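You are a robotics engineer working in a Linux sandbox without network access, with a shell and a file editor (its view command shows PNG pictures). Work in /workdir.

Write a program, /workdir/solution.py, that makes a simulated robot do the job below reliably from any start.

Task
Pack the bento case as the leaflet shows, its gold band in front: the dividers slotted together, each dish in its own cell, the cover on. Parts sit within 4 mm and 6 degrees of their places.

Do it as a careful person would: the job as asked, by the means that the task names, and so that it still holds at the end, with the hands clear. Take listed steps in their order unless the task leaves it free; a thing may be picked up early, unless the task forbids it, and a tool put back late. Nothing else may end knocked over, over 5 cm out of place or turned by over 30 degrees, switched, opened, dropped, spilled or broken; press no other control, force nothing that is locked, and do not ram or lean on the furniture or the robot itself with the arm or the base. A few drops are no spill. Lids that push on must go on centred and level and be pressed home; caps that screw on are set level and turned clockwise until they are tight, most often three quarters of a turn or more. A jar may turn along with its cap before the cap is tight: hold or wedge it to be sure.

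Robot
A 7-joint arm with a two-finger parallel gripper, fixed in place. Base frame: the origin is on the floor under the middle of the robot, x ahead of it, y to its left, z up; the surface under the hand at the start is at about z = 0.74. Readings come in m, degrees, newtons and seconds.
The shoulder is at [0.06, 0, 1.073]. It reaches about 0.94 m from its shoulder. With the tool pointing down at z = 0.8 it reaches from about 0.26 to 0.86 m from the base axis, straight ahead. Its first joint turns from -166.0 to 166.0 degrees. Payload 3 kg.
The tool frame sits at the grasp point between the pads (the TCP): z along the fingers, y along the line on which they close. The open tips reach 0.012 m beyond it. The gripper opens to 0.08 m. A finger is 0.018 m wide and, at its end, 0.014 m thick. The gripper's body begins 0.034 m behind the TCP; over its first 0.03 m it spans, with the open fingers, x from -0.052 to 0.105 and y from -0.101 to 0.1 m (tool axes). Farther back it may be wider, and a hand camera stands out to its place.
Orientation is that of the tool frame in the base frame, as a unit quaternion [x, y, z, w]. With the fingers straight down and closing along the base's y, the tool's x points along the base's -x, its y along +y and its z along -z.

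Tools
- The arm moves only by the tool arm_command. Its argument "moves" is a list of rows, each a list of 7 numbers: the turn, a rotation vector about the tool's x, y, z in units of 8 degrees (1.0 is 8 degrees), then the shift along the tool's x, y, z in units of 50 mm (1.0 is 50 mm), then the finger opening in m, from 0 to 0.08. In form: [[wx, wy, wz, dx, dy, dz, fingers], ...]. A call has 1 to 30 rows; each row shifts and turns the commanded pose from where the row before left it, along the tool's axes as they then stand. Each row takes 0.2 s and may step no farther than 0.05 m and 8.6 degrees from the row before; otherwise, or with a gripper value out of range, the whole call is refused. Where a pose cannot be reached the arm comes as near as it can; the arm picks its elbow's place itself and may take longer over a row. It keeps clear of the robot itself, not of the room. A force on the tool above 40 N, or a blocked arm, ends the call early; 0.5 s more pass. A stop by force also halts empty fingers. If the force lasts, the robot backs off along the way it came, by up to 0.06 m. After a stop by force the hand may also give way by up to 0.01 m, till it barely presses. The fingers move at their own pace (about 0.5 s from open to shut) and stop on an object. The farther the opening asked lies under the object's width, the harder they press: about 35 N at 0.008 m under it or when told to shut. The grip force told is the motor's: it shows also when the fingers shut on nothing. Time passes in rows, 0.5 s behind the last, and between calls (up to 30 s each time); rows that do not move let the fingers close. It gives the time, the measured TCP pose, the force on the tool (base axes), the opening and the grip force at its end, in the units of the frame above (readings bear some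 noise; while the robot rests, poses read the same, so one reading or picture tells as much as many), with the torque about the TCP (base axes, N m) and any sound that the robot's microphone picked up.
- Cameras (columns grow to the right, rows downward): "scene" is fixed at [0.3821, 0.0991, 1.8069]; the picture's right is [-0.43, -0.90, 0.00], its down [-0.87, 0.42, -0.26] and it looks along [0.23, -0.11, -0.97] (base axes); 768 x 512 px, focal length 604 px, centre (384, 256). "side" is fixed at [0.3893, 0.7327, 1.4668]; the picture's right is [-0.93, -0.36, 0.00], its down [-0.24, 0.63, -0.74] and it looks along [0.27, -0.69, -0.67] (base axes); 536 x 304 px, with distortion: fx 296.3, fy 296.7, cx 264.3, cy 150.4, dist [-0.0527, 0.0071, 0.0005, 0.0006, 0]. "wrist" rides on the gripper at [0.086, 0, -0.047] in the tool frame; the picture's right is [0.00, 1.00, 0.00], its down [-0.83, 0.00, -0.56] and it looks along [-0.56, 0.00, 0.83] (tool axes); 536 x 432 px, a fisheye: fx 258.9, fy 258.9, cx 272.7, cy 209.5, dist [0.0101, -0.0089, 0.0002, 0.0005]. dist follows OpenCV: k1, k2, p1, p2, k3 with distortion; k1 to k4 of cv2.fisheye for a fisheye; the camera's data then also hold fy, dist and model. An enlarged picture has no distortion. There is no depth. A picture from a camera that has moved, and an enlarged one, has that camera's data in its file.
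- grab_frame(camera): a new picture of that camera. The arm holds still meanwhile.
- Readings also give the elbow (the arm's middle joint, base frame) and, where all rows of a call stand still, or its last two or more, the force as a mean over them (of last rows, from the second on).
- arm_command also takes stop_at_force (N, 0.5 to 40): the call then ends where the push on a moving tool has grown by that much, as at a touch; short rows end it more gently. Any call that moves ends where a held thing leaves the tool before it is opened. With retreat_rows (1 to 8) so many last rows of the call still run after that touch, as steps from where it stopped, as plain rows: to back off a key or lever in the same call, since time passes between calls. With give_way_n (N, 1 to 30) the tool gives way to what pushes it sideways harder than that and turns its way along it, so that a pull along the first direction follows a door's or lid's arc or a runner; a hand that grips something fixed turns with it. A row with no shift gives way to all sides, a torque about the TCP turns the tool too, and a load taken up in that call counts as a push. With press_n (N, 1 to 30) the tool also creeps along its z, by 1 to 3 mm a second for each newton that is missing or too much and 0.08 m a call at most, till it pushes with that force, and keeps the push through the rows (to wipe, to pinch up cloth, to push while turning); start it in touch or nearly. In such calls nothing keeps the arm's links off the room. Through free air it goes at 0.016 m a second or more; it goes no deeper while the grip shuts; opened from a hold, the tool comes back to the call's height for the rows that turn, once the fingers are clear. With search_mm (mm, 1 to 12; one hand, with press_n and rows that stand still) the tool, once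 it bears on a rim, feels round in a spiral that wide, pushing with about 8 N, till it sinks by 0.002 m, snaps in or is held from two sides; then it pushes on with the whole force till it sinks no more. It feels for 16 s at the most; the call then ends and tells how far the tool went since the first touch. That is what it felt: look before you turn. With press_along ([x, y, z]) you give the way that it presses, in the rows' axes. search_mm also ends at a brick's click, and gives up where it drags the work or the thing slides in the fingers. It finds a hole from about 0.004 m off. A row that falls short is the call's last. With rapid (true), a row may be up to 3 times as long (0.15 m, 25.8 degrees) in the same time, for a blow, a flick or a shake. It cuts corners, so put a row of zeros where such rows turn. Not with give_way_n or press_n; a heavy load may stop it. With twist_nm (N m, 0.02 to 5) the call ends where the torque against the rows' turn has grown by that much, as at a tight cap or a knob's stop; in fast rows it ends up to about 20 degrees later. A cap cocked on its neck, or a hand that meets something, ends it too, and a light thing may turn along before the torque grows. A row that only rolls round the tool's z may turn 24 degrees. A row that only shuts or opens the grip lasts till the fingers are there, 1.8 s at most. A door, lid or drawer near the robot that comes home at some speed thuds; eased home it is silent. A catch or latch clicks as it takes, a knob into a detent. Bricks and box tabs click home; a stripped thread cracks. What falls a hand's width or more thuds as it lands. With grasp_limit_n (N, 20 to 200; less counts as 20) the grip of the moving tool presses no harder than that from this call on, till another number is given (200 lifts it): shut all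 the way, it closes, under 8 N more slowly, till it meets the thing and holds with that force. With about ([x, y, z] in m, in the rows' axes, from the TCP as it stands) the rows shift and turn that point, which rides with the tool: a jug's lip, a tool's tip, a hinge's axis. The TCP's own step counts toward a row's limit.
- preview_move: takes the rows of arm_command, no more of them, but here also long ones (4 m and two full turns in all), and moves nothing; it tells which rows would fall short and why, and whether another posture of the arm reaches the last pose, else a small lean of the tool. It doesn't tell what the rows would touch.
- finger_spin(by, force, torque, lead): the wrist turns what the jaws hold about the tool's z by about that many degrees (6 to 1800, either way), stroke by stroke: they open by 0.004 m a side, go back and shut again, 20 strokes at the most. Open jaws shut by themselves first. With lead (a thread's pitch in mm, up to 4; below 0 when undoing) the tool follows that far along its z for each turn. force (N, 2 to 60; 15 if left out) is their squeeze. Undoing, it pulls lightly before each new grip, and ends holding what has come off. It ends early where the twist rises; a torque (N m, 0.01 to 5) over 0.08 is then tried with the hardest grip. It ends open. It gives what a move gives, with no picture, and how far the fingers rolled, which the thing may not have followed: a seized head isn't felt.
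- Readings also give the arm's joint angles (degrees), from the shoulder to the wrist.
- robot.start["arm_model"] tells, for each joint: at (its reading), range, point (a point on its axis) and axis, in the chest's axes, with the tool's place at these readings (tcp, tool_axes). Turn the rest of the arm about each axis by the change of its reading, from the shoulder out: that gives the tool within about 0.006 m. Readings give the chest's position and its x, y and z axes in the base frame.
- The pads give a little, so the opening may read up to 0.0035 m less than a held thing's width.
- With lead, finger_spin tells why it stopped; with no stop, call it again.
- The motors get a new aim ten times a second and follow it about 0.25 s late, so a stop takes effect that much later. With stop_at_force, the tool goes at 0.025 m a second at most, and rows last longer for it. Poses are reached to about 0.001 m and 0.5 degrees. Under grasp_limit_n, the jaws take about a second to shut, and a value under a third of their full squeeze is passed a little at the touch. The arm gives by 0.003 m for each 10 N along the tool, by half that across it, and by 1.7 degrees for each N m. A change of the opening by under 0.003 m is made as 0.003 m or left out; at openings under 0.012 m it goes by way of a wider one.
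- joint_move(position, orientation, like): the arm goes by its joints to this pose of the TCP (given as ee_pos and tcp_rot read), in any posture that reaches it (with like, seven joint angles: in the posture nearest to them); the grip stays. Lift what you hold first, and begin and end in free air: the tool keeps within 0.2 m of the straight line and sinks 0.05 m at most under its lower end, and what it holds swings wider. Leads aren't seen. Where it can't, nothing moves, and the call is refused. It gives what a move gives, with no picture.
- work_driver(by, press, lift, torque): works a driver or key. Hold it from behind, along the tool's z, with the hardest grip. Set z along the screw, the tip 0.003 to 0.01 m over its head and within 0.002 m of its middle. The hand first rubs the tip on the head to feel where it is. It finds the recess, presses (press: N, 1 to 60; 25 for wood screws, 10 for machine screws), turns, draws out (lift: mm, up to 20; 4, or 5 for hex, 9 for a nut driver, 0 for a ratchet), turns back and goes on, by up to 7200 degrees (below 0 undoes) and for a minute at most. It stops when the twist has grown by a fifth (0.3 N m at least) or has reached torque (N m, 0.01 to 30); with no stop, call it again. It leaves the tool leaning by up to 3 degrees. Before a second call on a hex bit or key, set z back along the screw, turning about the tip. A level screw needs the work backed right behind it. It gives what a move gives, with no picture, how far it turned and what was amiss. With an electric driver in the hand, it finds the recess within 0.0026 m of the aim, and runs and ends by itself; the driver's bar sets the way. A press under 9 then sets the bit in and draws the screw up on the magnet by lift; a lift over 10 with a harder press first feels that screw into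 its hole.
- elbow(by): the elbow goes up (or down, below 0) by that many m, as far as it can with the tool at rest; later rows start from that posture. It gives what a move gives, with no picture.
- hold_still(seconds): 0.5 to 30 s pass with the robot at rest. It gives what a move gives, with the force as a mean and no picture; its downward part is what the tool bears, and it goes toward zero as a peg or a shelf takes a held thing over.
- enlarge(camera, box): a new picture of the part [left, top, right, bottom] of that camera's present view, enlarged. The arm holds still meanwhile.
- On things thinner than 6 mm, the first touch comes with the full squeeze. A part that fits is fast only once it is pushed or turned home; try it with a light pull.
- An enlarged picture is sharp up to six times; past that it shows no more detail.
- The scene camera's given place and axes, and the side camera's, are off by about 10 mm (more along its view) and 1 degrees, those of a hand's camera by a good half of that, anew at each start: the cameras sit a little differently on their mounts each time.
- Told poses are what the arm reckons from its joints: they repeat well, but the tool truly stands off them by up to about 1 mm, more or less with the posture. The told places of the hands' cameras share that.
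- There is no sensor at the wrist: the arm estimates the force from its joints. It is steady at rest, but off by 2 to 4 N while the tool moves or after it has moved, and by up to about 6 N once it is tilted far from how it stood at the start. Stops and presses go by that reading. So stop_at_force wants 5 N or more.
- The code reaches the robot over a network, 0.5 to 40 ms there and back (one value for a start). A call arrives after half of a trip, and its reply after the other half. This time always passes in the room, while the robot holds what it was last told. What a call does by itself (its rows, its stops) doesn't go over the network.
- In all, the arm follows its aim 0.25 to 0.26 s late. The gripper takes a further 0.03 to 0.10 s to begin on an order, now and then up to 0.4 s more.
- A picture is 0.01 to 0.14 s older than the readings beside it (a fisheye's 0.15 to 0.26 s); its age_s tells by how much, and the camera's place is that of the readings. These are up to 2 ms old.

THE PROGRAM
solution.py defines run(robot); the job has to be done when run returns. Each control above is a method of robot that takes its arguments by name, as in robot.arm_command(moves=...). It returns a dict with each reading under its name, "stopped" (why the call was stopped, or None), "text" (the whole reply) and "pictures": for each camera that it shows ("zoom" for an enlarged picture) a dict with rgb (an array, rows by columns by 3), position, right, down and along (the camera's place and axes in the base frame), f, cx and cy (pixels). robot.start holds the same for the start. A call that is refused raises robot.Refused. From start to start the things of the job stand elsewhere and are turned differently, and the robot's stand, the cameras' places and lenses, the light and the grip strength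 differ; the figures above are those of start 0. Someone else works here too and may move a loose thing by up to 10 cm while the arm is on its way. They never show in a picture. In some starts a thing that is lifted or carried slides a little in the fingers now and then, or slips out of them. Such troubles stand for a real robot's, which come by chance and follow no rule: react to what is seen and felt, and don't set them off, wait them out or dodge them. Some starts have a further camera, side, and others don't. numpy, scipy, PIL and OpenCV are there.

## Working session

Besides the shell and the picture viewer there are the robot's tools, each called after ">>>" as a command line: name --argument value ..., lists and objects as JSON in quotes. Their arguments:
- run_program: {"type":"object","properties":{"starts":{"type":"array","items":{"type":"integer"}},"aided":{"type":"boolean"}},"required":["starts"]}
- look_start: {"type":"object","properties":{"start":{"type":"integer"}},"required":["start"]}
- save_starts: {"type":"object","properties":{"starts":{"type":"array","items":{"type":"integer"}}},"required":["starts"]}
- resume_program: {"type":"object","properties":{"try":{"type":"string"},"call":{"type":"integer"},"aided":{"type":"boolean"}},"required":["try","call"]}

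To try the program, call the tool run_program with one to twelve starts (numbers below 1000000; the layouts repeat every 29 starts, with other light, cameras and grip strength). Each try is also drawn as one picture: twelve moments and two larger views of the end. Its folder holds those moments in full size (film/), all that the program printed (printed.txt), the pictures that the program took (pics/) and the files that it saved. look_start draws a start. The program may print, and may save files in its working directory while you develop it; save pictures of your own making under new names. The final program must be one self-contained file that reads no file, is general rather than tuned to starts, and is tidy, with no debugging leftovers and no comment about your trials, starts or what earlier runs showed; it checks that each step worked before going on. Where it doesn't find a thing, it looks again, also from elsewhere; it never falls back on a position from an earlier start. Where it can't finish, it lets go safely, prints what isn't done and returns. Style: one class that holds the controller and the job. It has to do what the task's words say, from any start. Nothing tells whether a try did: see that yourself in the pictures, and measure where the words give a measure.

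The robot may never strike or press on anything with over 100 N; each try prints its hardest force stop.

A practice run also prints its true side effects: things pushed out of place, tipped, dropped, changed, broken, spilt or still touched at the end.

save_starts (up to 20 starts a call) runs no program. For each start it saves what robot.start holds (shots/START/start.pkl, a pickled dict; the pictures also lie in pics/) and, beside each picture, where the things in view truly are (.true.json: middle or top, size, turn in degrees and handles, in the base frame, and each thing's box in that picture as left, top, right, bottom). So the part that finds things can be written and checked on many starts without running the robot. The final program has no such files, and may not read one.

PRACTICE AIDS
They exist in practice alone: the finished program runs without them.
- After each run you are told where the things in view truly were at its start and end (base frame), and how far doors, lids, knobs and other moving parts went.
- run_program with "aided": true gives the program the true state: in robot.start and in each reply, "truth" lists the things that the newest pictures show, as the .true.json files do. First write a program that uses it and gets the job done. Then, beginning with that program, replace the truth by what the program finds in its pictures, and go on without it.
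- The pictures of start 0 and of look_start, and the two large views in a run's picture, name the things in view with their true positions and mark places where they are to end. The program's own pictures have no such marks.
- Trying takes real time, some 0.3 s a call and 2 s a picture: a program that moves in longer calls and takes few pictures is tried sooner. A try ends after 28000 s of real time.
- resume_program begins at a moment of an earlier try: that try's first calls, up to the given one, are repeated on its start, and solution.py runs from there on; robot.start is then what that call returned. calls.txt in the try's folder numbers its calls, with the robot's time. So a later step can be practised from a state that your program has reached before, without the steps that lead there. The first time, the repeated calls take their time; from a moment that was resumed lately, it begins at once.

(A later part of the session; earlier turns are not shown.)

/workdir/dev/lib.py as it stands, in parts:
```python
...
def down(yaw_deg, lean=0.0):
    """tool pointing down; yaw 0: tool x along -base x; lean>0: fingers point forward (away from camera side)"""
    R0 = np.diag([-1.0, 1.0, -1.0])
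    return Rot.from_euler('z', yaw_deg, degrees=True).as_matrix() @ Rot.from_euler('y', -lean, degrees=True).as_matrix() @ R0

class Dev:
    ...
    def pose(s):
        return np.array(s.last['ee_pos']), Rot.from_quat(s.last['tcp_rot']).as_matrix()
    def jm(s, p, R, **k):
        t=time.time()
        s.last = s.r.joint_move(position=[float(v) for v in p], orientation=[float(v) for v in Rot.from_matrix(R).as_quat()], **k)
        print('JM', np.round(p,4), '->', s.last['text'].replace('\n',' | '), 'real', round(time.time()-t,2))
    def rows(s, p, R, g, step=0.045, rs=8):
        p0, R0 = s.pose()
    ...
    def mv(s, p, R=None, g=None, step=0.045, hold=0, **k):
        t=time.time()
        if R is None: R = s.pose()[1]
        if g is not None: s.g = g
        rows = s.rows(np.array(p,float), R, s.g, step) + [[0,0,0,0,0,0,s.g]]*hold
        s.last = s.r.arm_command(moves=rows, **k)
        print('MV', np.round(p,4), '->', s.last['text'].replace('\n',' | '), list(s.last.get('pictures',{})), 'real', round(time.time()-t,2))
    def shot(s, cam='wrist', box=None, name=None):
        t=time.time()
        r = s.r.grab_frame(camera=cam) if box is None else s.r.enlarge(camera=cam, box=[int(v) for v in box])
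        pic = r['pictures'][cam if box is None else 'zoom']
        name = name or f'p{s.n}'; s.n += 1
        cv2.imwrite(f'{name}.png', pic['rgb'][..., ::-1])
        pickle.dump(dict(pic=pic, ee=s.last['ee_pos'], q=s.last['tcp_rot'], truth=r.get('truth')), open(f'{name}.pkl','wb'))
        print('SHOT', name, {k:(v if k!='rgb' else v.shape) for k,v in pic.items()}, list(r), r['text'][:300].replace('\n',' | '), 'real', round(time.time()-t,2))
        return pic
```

```bash
cd /workdir; ls -R runs/005_start3; cat runs/005_start3/calls.txt; cut -c1-700 runs/005_start3/printed.txt | head -30
```

```text
runs/005_start3:
calls.txt
case_hi.pkl
case_hi.png
case_hi_z.pkl
case_hi_z.png
case_lo.pkl
case_lo.png
case_lo_z.pkl
case_lo_z.png
dish.pkl
dish.png
dish_z.pkl
dish_z.png
div.pkl
div.png
div_side.pkl
div_side.png
div_side_z.pkl
div_side_z.png
div_z.pkl
div_z.png
film
film.png
leaf.pkl
leaf.png
leaf_z.pkl
leaf_z.png
pics
printed.txt
scene.pkl
scene.png
scene_z.pkl
scene_z.png
solution.py

runs/005_start3/film:
00_0s.png
01_0s.png
02_6s.png
03_6s.png
04_12s.png
05_12s.png
06_18s.png
07_18s.png
08_18s.png
09_18s.png
10_18s.png
11_18s.png

runs/005_start3/pics:
000_scene.json
000_scene.png
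000_side.json
000_side.png
000_wrist.json
000_wrist.png
002_wrist.json
002_wrist.png
003_zoom.json
003_zoom.png
005_wrist.json
005_wrist.png
006_zoom.json
006_zoom.png
010_wrist.json
010_wrist.png
011_zoom.json
011_zoom.png
013_wrist.json
013_wrist.png
014_zoom.json
014_zoom.png
017_wrist.json
017_wrist.png
018_zoom.json
018_zoom.png
022_wrist.json
022_wrist.png
023_zoom.json
023_zoom.png
024_scene.json
024_scene.png
025_zoom.json
025_zoom.png
1 2.2 s joint_move
2 2.3 s grab_frame
3 2.3 s enlarge
4 4.4 s arm_command
5 4.5 s grab_frame
6 4.5 s enlarge
7 5.7 s arm_command
8 7.2 s joint_move
9 7.2 s grab_frame
10 7.2 s enlarge
11 9.2 s joint_move
12 9.3 s grab_frame
13 9.3 s enlarge
14 11.9 s joint_move
15 11.9 s grab_frame
16 11.9 s enlarge
17 14.6 s joint_move
18 17.7 s joint_move
19 17.8 s grab_frame
20 17.8 s enlarge
21 17.9 s grab_frame
22 18.0 s enlarge
[{'name': 'bento case', 'centre': [0.604, -0.008, 0.756], 'size': [0.21, 0.195, 0.032], 'yaw': -91.0, 'tilt': 0, 'foot_top_z': [0.74, 0.772]}, {'name': 'long green divider', 'centre': [0.615, 0.396, 0.761], 'size': [0.186, 0.004, 0.024], 'yaw': -2.0, 'tilt': 0, 'foot_top_z': [0.749, 0.773]}, {'name': 'short pale divider', 'centre': [0.617, 0.449, 0.761], 'size': [0.171, 0.004, 0.024], 'yaw': -2.0, 'tilt': 0, 'foot_top_z': [0.749, 0.773]}, {'name': 'long green divider', 'centre': [0.614, 0.369, 0.761], 'size': [0.186, 0.004, 0.024], 'yaw': -2.0, 'tilt': 0, 'foot_top_z': [0.749, 0.773]}, {'name': 'short pale divider', 'centre': [0.616, 0.422, 0.761], 'size': [0.171, 0.004, 0.024], 'yaw': -2.0,
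JM [ 0.574 -0.008  0.95 ] -> clock: 2.2 | ee_pos: [0.5741, -0.008, 0.9504] | tcp_rot: [-0.002, 1.0, -0.002, 0.001] | contact_force: [-0.1, -1.1, 0.2] | moment: [0.11, 0.12, -0.03] | grip_width: 0.08 | finger_force: 0.0 | joint angles: [24.5, 4.4, -25.4, 133.2, 2.4, 42.8, -2.8] | elbow: [0.1641, 0.0089, 1.3821] | chest position: [-0.0001, 0.0001, 1.073] | chest axes: [[1.0, 0.0, 0.0], [0.0, 1.0, 0.0], [0.0, 0.0, 1.0]] real 0.39
SHOT case_hi {'position': array([ 0.4879, -0.0082,  0.9977]), 'right': array([-0.0043,  1.    , -0.0037]), 'down': array([0.8259, 0.0056, 0.5637]), 'along': array([ 5.637e-01, -6.000e-04, -8.259e-01]), 'f': 258.9, 'cx': 272.7, 'cy': 209.5, 'fy': 258.9, 'dist': array([ 0.0101, -0.0089,  0.0002,  0.0005]), 'model': 'fisheye', 'age_s': 0.191, 'rgb': (432, 536, 3)} ['stopped', 'text', 'taken', 'truth', 'pictures'] taken real 0.59
SHOT case_hi_z {'position': array([ 0.4879, -0.0082,  0.9977]), 'right': array([-0.0043,  1.    , -0.0037]), 'down': array([0.8259, 0.0056, 0.5637]), 'along': array([ 5.637e-01, -6.000e-04, -8.259e-01]), 'f': 394.7, 'cx': 274.3, 'cy': 266.6, 'age_s': 0.208, 'rgb': (536, 536, 3)} ['stopped', 'text', '1.52 times; it has an f, cx and cy of its own', 'truth', 'pictures'] 1.52 times; it has an f, cx and cy of its own real 0.45
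MV [0.654 0.022 0.82 ] -> clock: 4.4 | ee_pos: [0.6535, 0.022, 0.8196] | tcp_rot: [0.002, 1.0, 0.003, 0.001] | contact_force: [0.1, -1.0, 0.4] | moment: [0.02, 0.15, -0.14] | grip_width: 0.08 | finger_force: 0.1 | joint angles: [19.7, 31.4, -17.4, 117.0, 16.7, 33.8, -8.9] | elbow: [0.2868, 0.0549, 1.302] | joints allow a turn about the tool's z of: [150.0, -250.0] | chest position: [-0.0001, 0.0001, 1.073] | chest axes: [[1.0, 0.0, 0.0], [0.0, 1.0, 0.0], [0.0, 0.0, 1.0]] [] real 0.34
SHOT case_lo {'position': array([0.5673, 0.0223, 0.8669]), 'right': array([0.0046, 1.    , 0.0047]), 'down': array([ 0.8263, -0.0065,  0.5632]), 'along': array([ 0.5632,  0.0014, -0.8263]), 'f': 258.9, 'cx': 272.7, 'cy': 209.5, 'fy': 258.9, 'dist': array([ 0.0101, -0.0089,  0.0002,  0.0005]), 'model': 'fisheye', 'age_s': 0.208, 'rgb': (432, 536, 3)} ['stopped', 'text', 'taken', 'truth', 'pictures'] taken real 0.48
SHOT case_lo_z {'position': array([0.5673, 0.0223, 0.8669]), 'right': array([0.0045, 1.    , 0.0047]), 'down': array([ 0.8263, -0.0064,  0.5631]), 'along': array([ 0.5631,  0.0014, -0.8264]), 'f': 936.7, 'cx': 278.6, 'cy': 305.8, 'age_s': 0.191, 'rgb': (536, 536, 3)} ['stopped', 'text', '3.62 times; it has an f, cx and cy of its own', 'truth', 'pictures'] 3.62 times; it has an f, cx and cy of its own real 0.43
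MV [0.654 0.022 0.95 ] -> clock: 5.7 | ee_pos: [0.6548, 0.0226, 0.9499] | tcp_rot: [0.003, 1.0, -0.002, 0.0] | contact_force: [1.4, 0.3, -0.8] | moment: [-0.07, 0.41, -0.09] | grip_width: 0.08 | finger_force: 0.1 | joint angles: [22.9, 17.4, -21.6, 115.9, 8.2, 48.3, -3.1] | elbow: [0.226, 0.0371, 1.3519] | joints allow a turn about the tool's z of: [150.0, -210.0] | chest position: [-0.0001, 0.0001, 1.073] | chest axes: [[1.0, 0.0, -0.0001], [0.0, 1.0, 0.0], [0.0001, 0.0, 1.0]] [] real 0.21
JM [ 0.704 -0.058  0.97 ] -> clock: 7.2 | ee_pos: [0.7038, -0.0584, 0.9705] | tcp_rot: [-0.001, 0.977, 0.003, 0.215] | contact_force: [-1.3, -1.2, 0.2] | moment: [0.07, 0.04, 0.01] | grip_width: 0.08 | finger_force: 0.0 | joint angles: [3.2, 15.8, -7.9, 122.7, 13.7, 17.3, -16.1] | elbow: [0.225, -0.002, 1.3551] | chest position: [-0.0001, 0.0001, 1.073] | chest axes: [[1.0, -0.0001, 0.0], [0.0001, 1.0, 0.0], [0.0, 0.0, 1.0]] real 0.35
SHOT leaf {'position': array([ 0.6057, -0.0585,  0.9775]), 'right': array([-0.0024,  1.    ,  0.0044]), 'down': array([ 0.5146, -0.0025,  0.8574]), 'along': array([ 0.8574,  0.0042, -0.5144]), 'f': 258.9, 'cx': 272.7, 'cy': 209.5, 'fy': 258.9, 'dist': array([ 0.0101, -0.0089,  0.0002,  0.0005]), 'model': 'fisheye', 'age_s': 0.199, 'rgb': (432, 536, 3)} ['stopped', 'text', 'taken', 'truth', 'pictures'] taken real 0.52
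SHOT leaf_z {'position': array([ 0.6057, -0.0585,  0.9775]), 'right': array([-0.0022,  1.    ,  0.0042]), 'down': array([ 0.5145, -0.0025,  0.8575]), 'along': array([ 0.8575,  0.004 , -0.5144]), 'f': 608.8, 'cx': 275.9, 'cy': 207.9, 'age_s': 0.182, 'rgb': (536, 536, 3)} ['stopped', 'text', '2.35 times; it has an f, cx and cy of its own', 'truth', 'pictures'] 2.35 times; it has an f, cx and cy of its own real 0.45
JM [0.614 0.399 0.92 ] -> clock: 9.2 | ee_pos: [0.6141, 0.3993, 0.9201] | tcp_rot: [0.002, 1.0, -0.001, 0.001] | contact_force: [0.2, -1.4, 0.7] | moment: [0.1, -0.01, -0.04] | grip_width: 0.08 | finger_force: 0.1 | joint angles: [48.2, 33.5, -14.7, 94.7, 9.9, 53.1, 30.2] | elbow: [0.2359, 0.166, 1.292] | chest position: [-0.0001, 0.0002, 1.073] | chest axes: [[1.0, 0.0003, 0.0], [-0.0003, 1.0, 0.0], [0.0, 0.0, 1.0]] real 0.37
SHOT div {'position': array([0.5278, 0.4003, 0.9675]), 'right': array([ 0.003 ,  1.    , -0.0015]), 'down': array([ 0.8264, -0.0017,  0.5631]), 'along': array([ 0.5631, -0.0029, -0.8264]), 'f': 258.9, 'cx': 272.7, 'cy': 209.5, 'fy': 258.9, 'dist': array([ 0.0101, -0.0089,  0.0002,  0.0005]), 'model': 'fisheye', 'age_s': 0.182, 'rgb': (432, 536, 3)} ['stopped', 'text', 'taken', 'truth', 'pictures'] taken real 0.49
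SHOT div_z {'position': array([0.5276, 0.4003, 0.9675]), 'right': array([ 0.0028,  1.    , -0.0016]), 'down': array([ 0.8266, -0.0015,  0.5628]), 'along': array([ 0.5628, -0.0028, -0.8266]), 'f': 558.4, 'cx': 275.2, 'cy': 238.7, 'age_s': 0.189, 'rgb': (536, 536, 3)} ['stopped', 'text', '2.16 times; it has an f, cx and cy of its own', 'truth', 'pictures'] 2.16 times; it has an f, cx and cy of its own real 0.49
JM [0.614 0.399 0.87 ] -> clock: 11.9 | ee_pos: [0.6135, 0.399, 0.8702] | tcp_rot: [0.702, 0.7, -0.092, 0.093] | contact_force: [1.1, -1.1, -0.6] | moment: [-0.07, 0.17, -0.17] | grip_width: 0.08 | finger_force: 0.0 | joint angles: [80.9, 62.9, -60.7, 83.2, 41.5, 71.4, 107.3] | elbow: [0.178, 0.2852, 1.1809] | chest position: [-0.0001, 0.0001, 1.073] | chest axes: [[1.0, 0.0001, 0.0], [-0.0001, 1.0, 0.0], [0.0, 0.0, 1.0]] real 0.46
SHOT div_side {'position': array([0.6137, 0.4941, 0.8936]), 'right': array([ 1.    , -0.0023,  0.0019]), 'down': array([-0.0029, -0.6534,  0.757 ]), 'along': array([-4.000e-04, -7.570e-01, -6.534e-01]), 'f': 258.9, 'cx': 272.7, 'cy': 209.5, 'fy': 258.9, 'dist': array([ 0.0101, -0.0089,  0.0002,  0.0005]), 'model': 'fisheye', 'age_s': 0.204, 'rgb': (432, 536, 3)} ['stopped', 'text', 'taken', 'truth', 'pictures'] taken real 0.62
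SHOT div_side_z {'position': array([0.6136, 0.494 , 0.8936]), 'right': array([ 1.    , -0.002 ,  0.0017]), 'down': array([-0.0027, -0.6534,  0.757 ]), 'along': array([-3.000e-04, -7.570e-01, -6.534e-01]), 'f': 356.1, 'cx': 274.3, 'cy': 299.6, 'age_s': 0.177, 'rgb': (536, 536, 3)} ['stopped', 'text', '1.38 times; it has an f, cx and cy of its own', 'truth', 'pictures'] 1.38 times; it has an f, cx and cy of its own real 0.48
JM [0.614 0.369 0.99 ] -> clock: 14.6 | ee_pos: [0.6139, 0.3691, 0.9909] | tcp_rot: [0.0, 1.0, -0.003, 0.0] | contact_force: [-0.1, 0.5, -0.1] | moment: [-0.19, 0.12, -0.03] | grip_width: 0.08 | finger_force: 0.0 | joint angles: [28.3, 24.8, 6.3, 96.5, -3.4, 59.1, 35.8] | elbow: [0.238, 0.1061, 1.326] | chest position: [-0.0001, 0.0001, 1.073] | chest axes: [[1.0, 0.0, 0.0], [0.0, 1.0, 0.0], [0.0, 0.0, 1.0]] real 0.51
JM [ 0.606 -0.284  0.95 ] -> clock: 17.7 | ee_pos: [0.6067, -0.2834, 0.95] | tcp_rot: [-0.002, 1.0, -0.002, -0.002] | contact_force: [0.5, -0.3, 0.1] | moment: [-0.11, 0.18, -0.07] | grip_width: 0.08 | finger_force: 0.0 | joint angles: [-30.4, 19.4, 3.3, 111.2, -1.7, 49.6, -26.4] | elbow: [0.2201, -0.0878, 1.3438] | chest position: [-0.0001, 0.0001, 1.073] | chest axes: [[1.0, 0.0, 0.0], [0.0, 1.0, 0.0], [0.0, 0.0, 1.0]] real 0.58
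SHOT dish {'position': array([ 0.521 , -0.2833,  0.9977]), 'right': array([-0.0042,  1.    , -0.003 ]), 'down': array([0.8287, 0.0052, 0.5598]), 'along': array([ 5.599e-01, -1.000e-04, -8.287e-01]), 'f': 258.9, 'cx': 272.7, 'cy': 209.5, 'fy': 258.9, 'dist': array([ 0.0101, -0.0089,  0.0002,  0.0005]), 'model': 'fisheye', 'age_s': 0.189, 'rgb': (432, 536, 3)} ['stopped', 'text', 'taken', 'truth', 'pictures'] taken real 0.6
SHOT dish_z {'position': array([ 0.521 , -0.2833,  0.9977]), 'right': array([-0.0042,  1.    , -0.003 ]), 'down': array([0.8287, 0.0052, 0.5598]), 'along': array([ 5.598e-01, -1.000e-04, -8.287e-01]), 'f': 394.7, 'cx': 274.3, 'cy': 266.6, 'age_s': 0.182, 'rgb': (536, 536, 3)} ['stopped', 'text', '1.52 times; it has an f, cx and cy of its own', 'truth', 'pictures'] 1.52 times; it has an f, cx and cy of its own real 0.47
SHOT scene {'position': array([0.4961, 0.0481, 1.8263]), 'right': array([-0.5442, -0.839 ,  0.    ]), 'down': array([-0.8373,  0.5431, -0.0634]), 'along': array([ 0.0532, -0.0345, -0.998 ]), 'f': 503.2, 'cx': 384.0, 'cy': 256.0, 'age_s': 0.022, 'rgb': (512, 768, 3)} ['stopped', 'text', 'taken', 'truth', 'pictures'] taken real 0.49
SHOT scene_z {'position': array([0.4961, 0.0481, 1.8263]), 'right': array([-0.5442, -0.839 ,  0.    ]), 'down': array([-0.8373,  0.5431, -0.0634]), 'along': array([ 0.0532, -0.0345, -0.998 ]), 'f': 1288.1, 'cx': 471.0, 'cy': 399.4, 'age_s': 0.035, 'rgb': (512, 768, 3)} ['stopped', 'text', '2.56 times; it has an f, cx and cy of its own', 'truth', 'pictures'] 2.56 times; it has an f, cx and cy of its own real 0.44
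```

View /workdir/runs/005_start3/film.png

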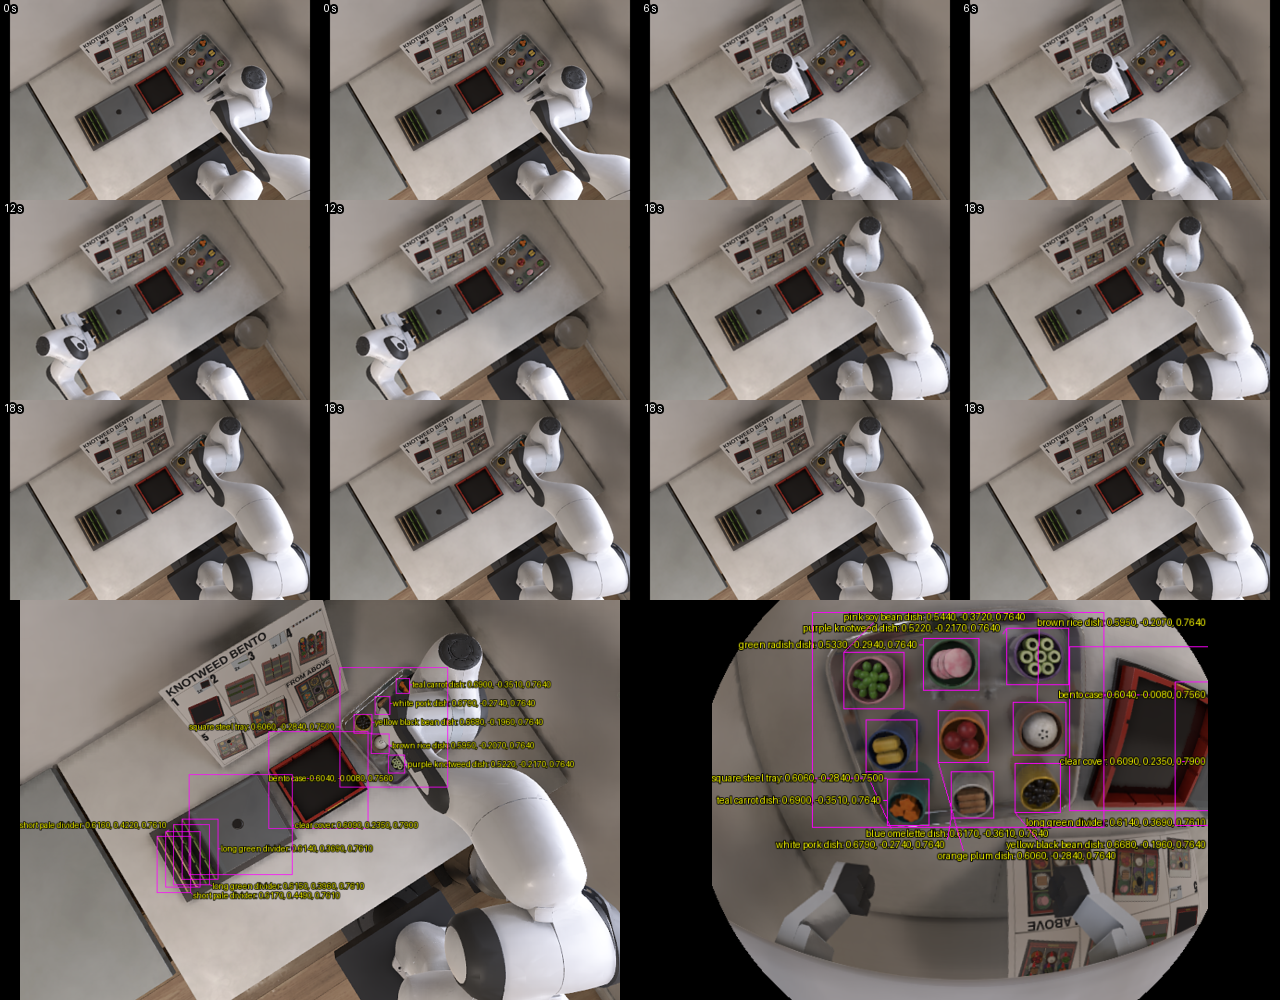

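```bash
cd /workdir; cat > dev/mont.py <<'EOF'
import sys, cv2, numpy as np
def mont(files, out, cols=3, size=536, rot=False):
    ims=[]
    for f in files:
        im=cv2.imread(f) if isinstance(f,str) else f
        if rot: im=im[::-1,::-1]
        s=size/max(im.shape[:2]); im=cv2.resize(im,None,fx=s,fy=s,interpolation=cv2.INTER_CUBIC if s>1 else cv2.INTER_AREA)
        if isinstance(f,str): cv2.putText(im,f.split('/')[-1][:-4],(3,14),0,0.5,(0,255,255),1)
        ims.append(im)
    H=max(i.shape[0] for i in ims)
    ims=[cv2.copyMakeBorder(i,0,H-i.shape[0],0,size-i.shape[1],0) for i in ims]
    while len(ims)%cols: ims.append(np.zeros_like(ims[0]))
    cv2.imwrite(out,np.vstack([np.hstack(ims[k:k+cols]) for k in range(0,len(ims),cols)]))
if __name__=='__main__':
    mont(sys.argv[4:],sys.argv[1],int(sys.argv[2]),int(sys.argv[3]))
EOF
cd runs/005_start3; python3 ../../dev/mont.py ../../tmp/a.png 3 600 case_hi.png case_hi_z.png case_lo.png case_lo_z.png leaf.png leaf_z.png;  python3 ../../dev/mont.py ../../tmp/b.png 3 600 div.png div_z.png div_side.png div_side_z.png dish_z.png scene_z.png
```

```text
(no output)
```

View /workdir/tmp/a.png

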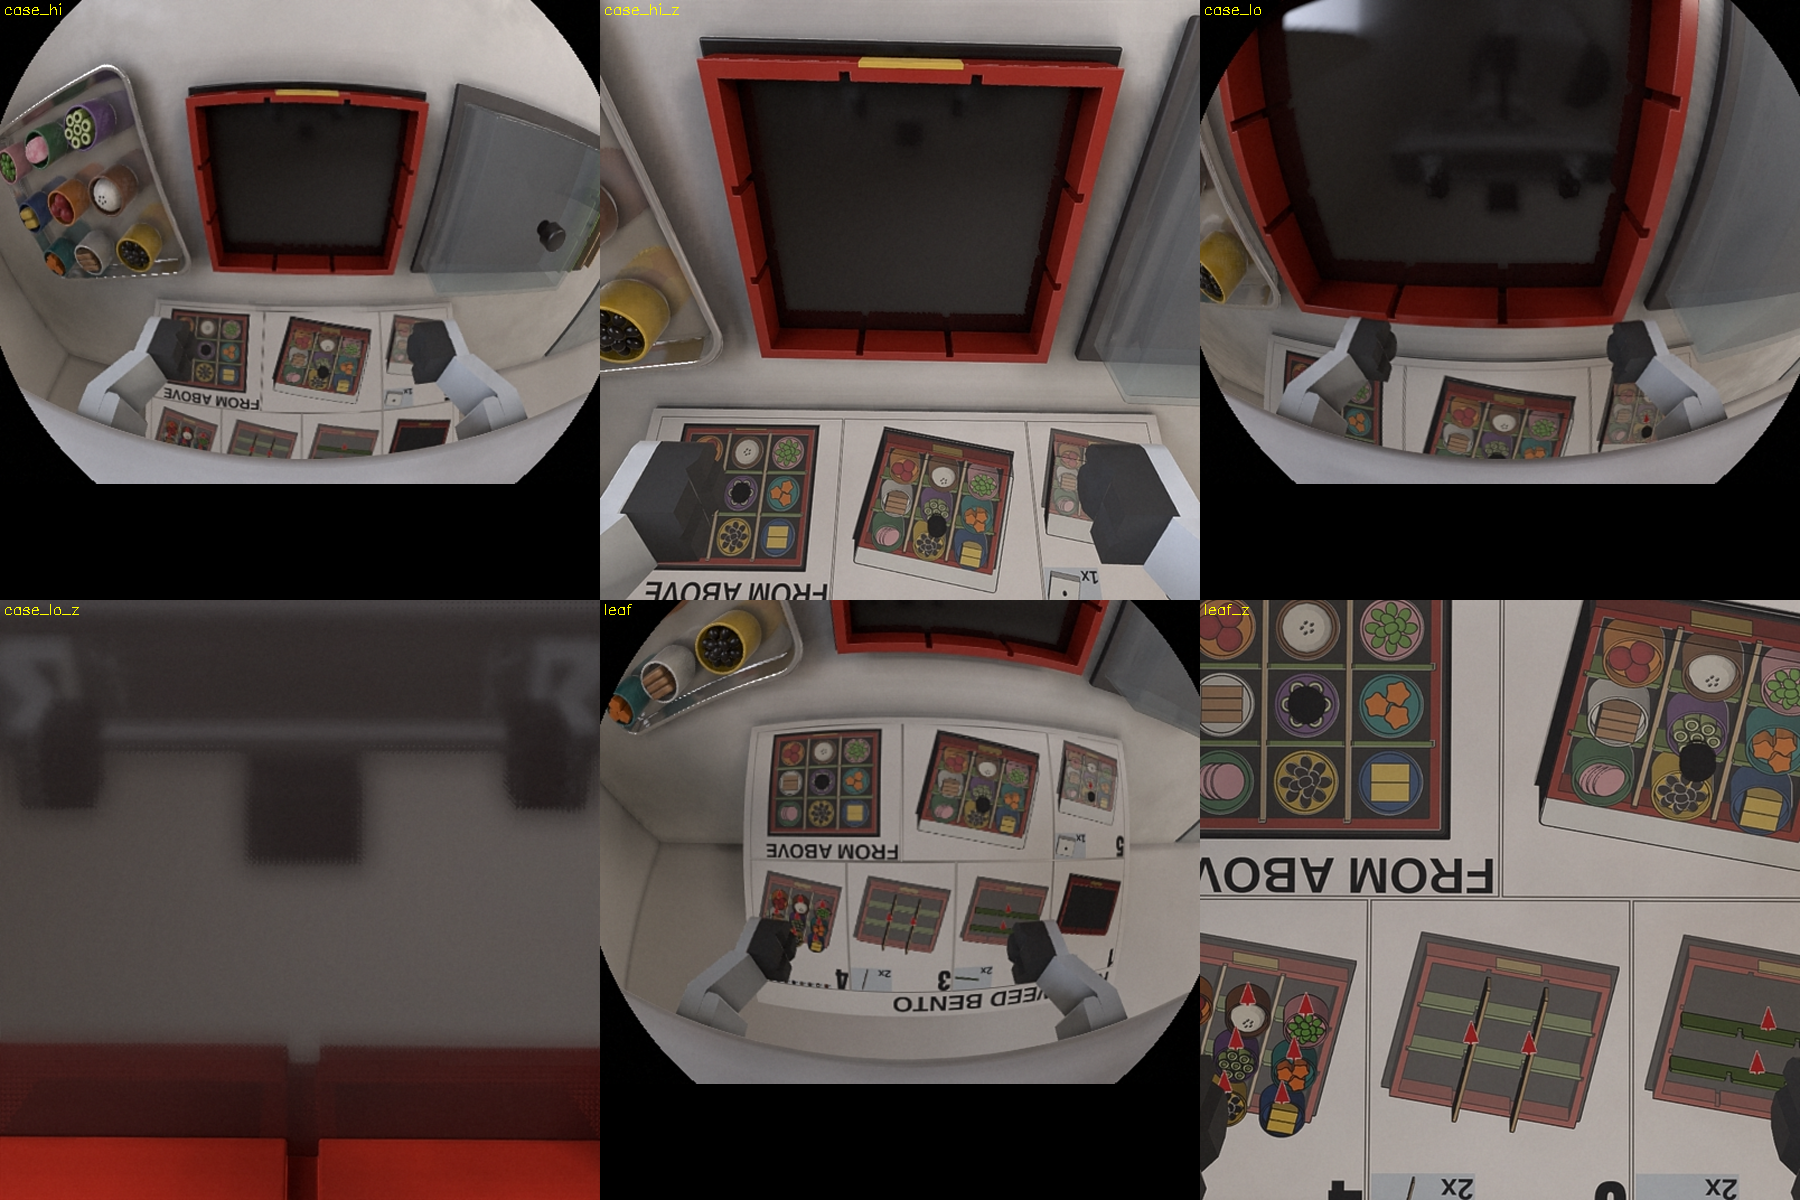

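View /workdir/tmp/b.png

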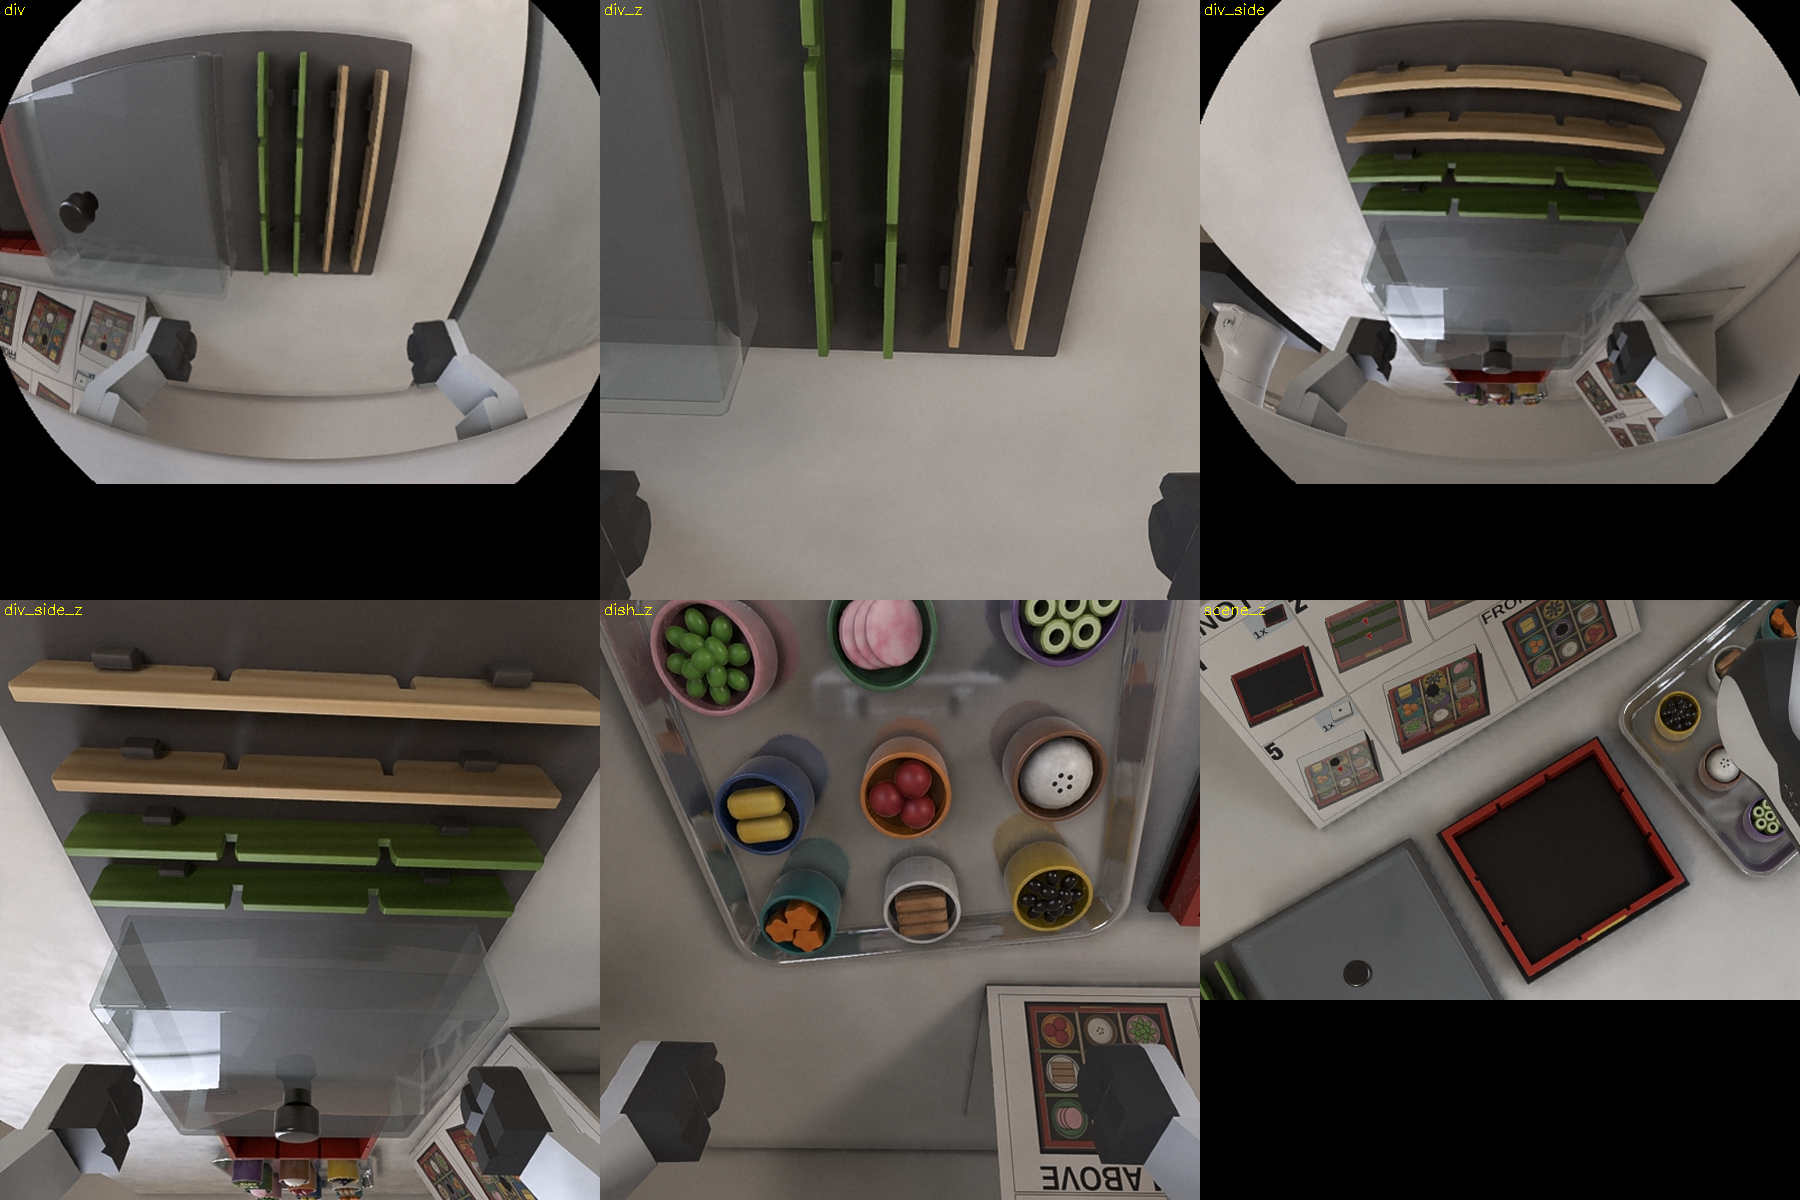

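```bash
cd /workdir; python3 - <<'EOF'
import re
s=open('dev/lib.py').read()
s=s.replace("s.last['text'].replace('\\n',' | '), 'real'","s.brief(), 'real'").replace("s.last['text'].replace('\\n',' | '), list(s.last.get('pictures',{})), 'real'","s.brief(), 'real'")
s=s.replace("        print('SHOT'","        if 0: print('SHOT'")
s+='''
    def brief(s):
        return ' | '.join(l for l in s.last['text'].split('\\n') if not l.startswith(('chest','elbow','joints allow')))
    def raw(s, rows, **k):
        s.last = s.r.arm_command(moves=[[float(v) for v in r] for r in rows], **k)
        print('RAW', np.round(rows[0],4), len(rows), '->', s.brief())
    def look_at(s, target, dist, yaw, pitch):
        """camera at dist from target; pitch = angle of optical axis from straight down"""
        R = down(yaw, pitch - 34.25)
        ax = R @ np.array([-0.5628, 0, 0.8266])
        cam = np.array(target) - dist * ax
        return cam - R @ np.array([0.086, 0, -0.047]), R
'''
open('dev/lib.py','w').write(s)
EOF
cat > dev/e2.py <<'EOF'
def run(robot):
    d = Dev(robot)
    T = {t['name']: t for t in robot.start['truth']}
    c = np.array(T['bento case']['centre']); c[2] = 0.77
    k = 0
    for yaw, pitch, dist in [(0,10,.22),(0,30,.25),(50,12,.22),(90,15,.22),(-50,12,.22),(-90,15,.22),(0,0,.30),(0,45,.26)]:
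        p, R = d.look_at(c, dist, yaw, pitch)
        d.jm(p, R)
        d.shot(name=f'c{k}'); d.shot(box=[113,50,433,370], name=f'c{k}z'); k += 1
    # close-ups of slot, corner
    for tgt, yaw, pitch, dist in [(c+[0.085,0.03,-0.005],0,40,.14),(c+[0.085,0.03,0],0,15,.15),(c+[-0.09,0.095,-0.01],0,50,.17),(c+[-0.09,0.0,-0.01],0,60,.19)]:
        p, R = d.look_at(tgt, dist, yaw, pitch)
        d.jm(p, R)
        d.shot(box=[223,160,323,260], name=f'c{k}z'); k += 1
    d.jm([c[0], c[1], 0.85], down(0))
    for i in range(2): d.raw([[0,0,0,0,0,0,0.08]])
    for i in range(4): d.raw([[0,0,0,0,0.004,0,0.08]])
    for i in range(4): d.raw([[0,0,0,0,-0.004,0,0.08]])
    for i in range(4): d.raw([[0,0,0.0125,0,0,0,0.08]])
    for i in range(4): d.raw([[0,0,-0.0125,0,0,0,0.08]])
    for i in range(3): d.raw([[0,0,0,0,0,0.2,0.08]])
    for i in range(3): d.raw([[0,0,0,0,0,-0.2,0.08]])
    for i in range(4): d.mv([c[0], c[1], 0.85], down(0))
    d.mv([c[0], c[1], 0.92], down(0))
    g = np.array(T['long green divider']['centre'])
    k = 0
    for tgt, yaw, pitch, dist in [([0.617,0.449,0.76],-90,70,.21),([0.617+0.06,0.449,0.76],-90,65,.16),([0.615+0.05,0.396,0.765],-90,50,.16),([0.615-0.08,0.409,0.76],0,60,.17),([0.615,0.409,0.77],0,15,.2),([0.609,0.235,0.80],0,70,.27),([0.609,0.235,0.80],0,15,.25)]:
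        p, R = d.look_at(tgt, dist, yaw, pitch)
        d.jm(d.pose()[0]+[0,0,0.04], d.pose()[1])
        d.jm(p, R)
        d.shot(name=f'd{k}'); d.shot(box=[133,70,413,350], name=f'd{k}z'); d.shot(box=[223,160,323,260], name=f'd{k}zz'); k += 1
    k = 0
    for tgt, yaw, pitch, dist in [([0.606,-0.284,0.78],0,10,.25),([0.533,-0.294,0.765],0,65,.18),([0.606,-0.284,0.78],0,34,.16)]:
        p, R = d.look_at(tgt, dist, yaw, pitch)
        d.jm(d.pose()[0]+[0,0,0.04], d.pose()[1])
        d.jm(p, R)
        d.shot(name=f't{k}'); d.shot(box=[133,70,413,350], name=f't{k}z'); d.shot(box=[213,150,333,270], name=f't{k}zz'); k += 1
    d.jm([0.45,0,0.9], down(0))
    for g in (0.08,0.05,0.02,0.012,0.0):
        d.raw([[0,0,0,0,0,0,g]]); d.shot(name=f'f{int(g*1000)}')
EOF
cat dev/lib.py dev/e2.py > solution.py
```

```text
(no output)
```

>>> run_program --starts '[3]' --aided true

```text
start 3: the program crashed; ended at 53 s after 64 calls; force stops 0; side effects: none; picture: runs/006_start3/film.png
truly, at the start (base frame, m): bento case middle [0.604, -0.008, 0.756], turned -91.0 degrees; long green divider middle [0.615, 0.396, 0.761], turned -2.0 degrees; short pale divider middle [0.617, 0.449, 0.761], turned -2.0 degrees; long green divider middle [0.614, 0.369, 0.761], turned -2.0 degrees; short pale divider middle [0.616, 0.422, 0.761], turned -2.0 degrees; clear cover middle [0.609, 0.235, 0.79], turned -92.0 degrees; blue omelette dish middle [0.617, -0.361, 0.764], turned -82.0 degrees; yellow black bean dish middle [0.668, -0.196, 0.764], turned -82.0 degrees; green radish dish middle [0.533, -0.294, 0.764], turned -82.0 degrees; teal carrot dish middle [0.69, -0.351, 0.764], turned -82.0 degrees; purple knotweed dish middle [0.522, -0.217,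 0.764], turned -82.0 degrees; white pork dish middle [0.679, -0.274, 0.764], turned -82.0 degrees; pink soy bean dish middle [0.544, -0.372, 0.764], turned -82.0 degrees; brown rice dish middle [0.595, -0.207, 0.764], turned -82.0 degrees; orange plum dish middle [0.606, -0.284, 0.764], turned -82.0 degrees; square steel tray middle [0.606, -0.284, 0.75], turned -82.0 degrees
truly, at the end (base frame, m): bento case middle [0.604, -0.008, 0.756], turned -91.0 degrees; long green divider middle [0.615, 0.396, 0.761], turned -2.0 degrees; short pale divider middle [0.617, 0.449, 0.761], turned -2.0 degrees; long green divider middle [0.614, 0.369, 0.761], turned -2.0 degrees; short pale divider middle [0.616, 0.422, 0.761], turned -2.0 degrees; clear cover middle [0.609, 0.235, 0.79], turned -92.0 degrees; blue omelette dish middle [0.617, -0.361, 0.764], turned -82.0 degrees; yellow black bean dish middle [0.668, -0.196, 0.764], turned -82.0 degrees; green radish dish middle [0.533, -0.294, 0.764], turned -82.0 degrees; teal carrot dish middle [0.69, -0.351, 0.764], turned -82.0 degrees; purple knotweed dish middle [0.522, -0.217, 0.764], turned -82.0 degrees; white pork dish middle [0.679, -0.274, 0.764], turned -82.0 degrees; pink soy bean dish middle [0.544, -0.372, 0.764], turned -82.0 degrees; brown rice dish middle [0.595, -0.207, 0.764], turned -82.0 degrees; orange plum dish middle [0.606, -0.284, 0.764], turned -82.0 degrees; bento leaflet middle [0.872, -0.009, 0.873], turned -90.0 degrees
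 | contact_force: [0.8, -0.4, -0.9] | moment: [-0.03, 0.2, -0.07] | grip_width: 0.08 | finger_force: 0.1 | joint angles: [108.2, -60.2, -105.4, 123.0, -71.2, 62.3, 42.4] real 0.14
MV [ 0.604 -0.008  0.85 ] -> clock: 49.6 | ee_pos: [0.6045, -0.0083, 0.8502] | tcp_rot: [0.0, 1.0, 0.001, -0.001] | contact_force: [0.9, -1.1, -0.8] | moment: [-0.02, 0.26, -0.15] | grip_width: 0.08 | finger_force: 0.1 | joint angles: [108.3, -60.4, -105.4, 122.6, -70.6, 62.6, 42.0] real 0.19
MV [ 0.604 -0.008  0.85 ] -> clock: 50.3 | ee_pos: [0.6044, -0.0084, 0.8502] | tcp_rot: [0.0, 1.0, 0.001, -0.001] | contact_force: [1.0, -1.1, -0.8] | moment: [-0.02, 0.28, -0.15] | grip_width: 0.08 | finger_force: 0.1 | joint angles: [108.2, -60.4, -105.4, 122.6, -70.6, 62.6, 42.0] real 0.17
MV [ 0.604 -0.008  0.85 ] -> clock: 51.0 | ee_pos: [0.6035, -0.0077, 0.8503] | tcp_rot: [0.0, 1.0, 0.001, -0.001] | contact_force: [1.3, -0.6, -0.9] | moment: [0.0, 0.29, -0.12] | grip_width: 0.08 | finger_force: 0.0 | joint angles: [108.2, -60.3, -105.3, 122.8, -70.7, 62.6, 42.1] real 0.16
MV [ 0.604 -0.008  0.92 ] -> clock: 52.0 | ee_pos: [0.6036, -0.0079, 0.9209] | tcp_rot: [0.0, 1.0, -0.002, 0.003] | contact_force: [-0.7, -0.6, 0.0] | moment: [-0.02, 0.06, -0.12] | grip_width: 0.08 | finger_force: 0.0 | joint angles: [103.6, -57.0, -96.2, 123.1, -64.5, 67.9, 40.0] real 0.22
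JM [ 0.6036 -0.0079  0.9609] -> clock: 52.8 | ee_pos: [0.6038, -0.0073, 0.9611] | tcp_rot: [0.0, 1.0, -0.002, 0.003] | contact_force: [-0.6, -0.7, -0.6] | moment: [-0.04, 0.11, -0.06] | grip_width: 0.08 | finger_force: 0.1 | joint angles: [101.6, -52.9, -92.2, 122.3, -58.6, 69.4, 37.4] real 0.16
Traceback (most recent call last):
  File "solution.py", line 85, in run
    d.jm(p, R)
    ~~~~^^^^^^
  File "solution.py", line 17, in jm
    s.last = s.r.joint_move(position=[float(v) for v in p], orientation=[float(v) for v in Rot.from_matrix(R).as_quat()], **k)
             ~~~~~~~~~~~~~~^^^^^^^^^^^^^^^^^^^^^^^^^^^^^^^^^^^^^^^^^^^^^^^^^^^^^^^^^^^^^^^^^^^^^^^^^^^^^^^^^^^^^^^^^^^^^^^^^^^
Refused: it found no way there; nothing moved
```

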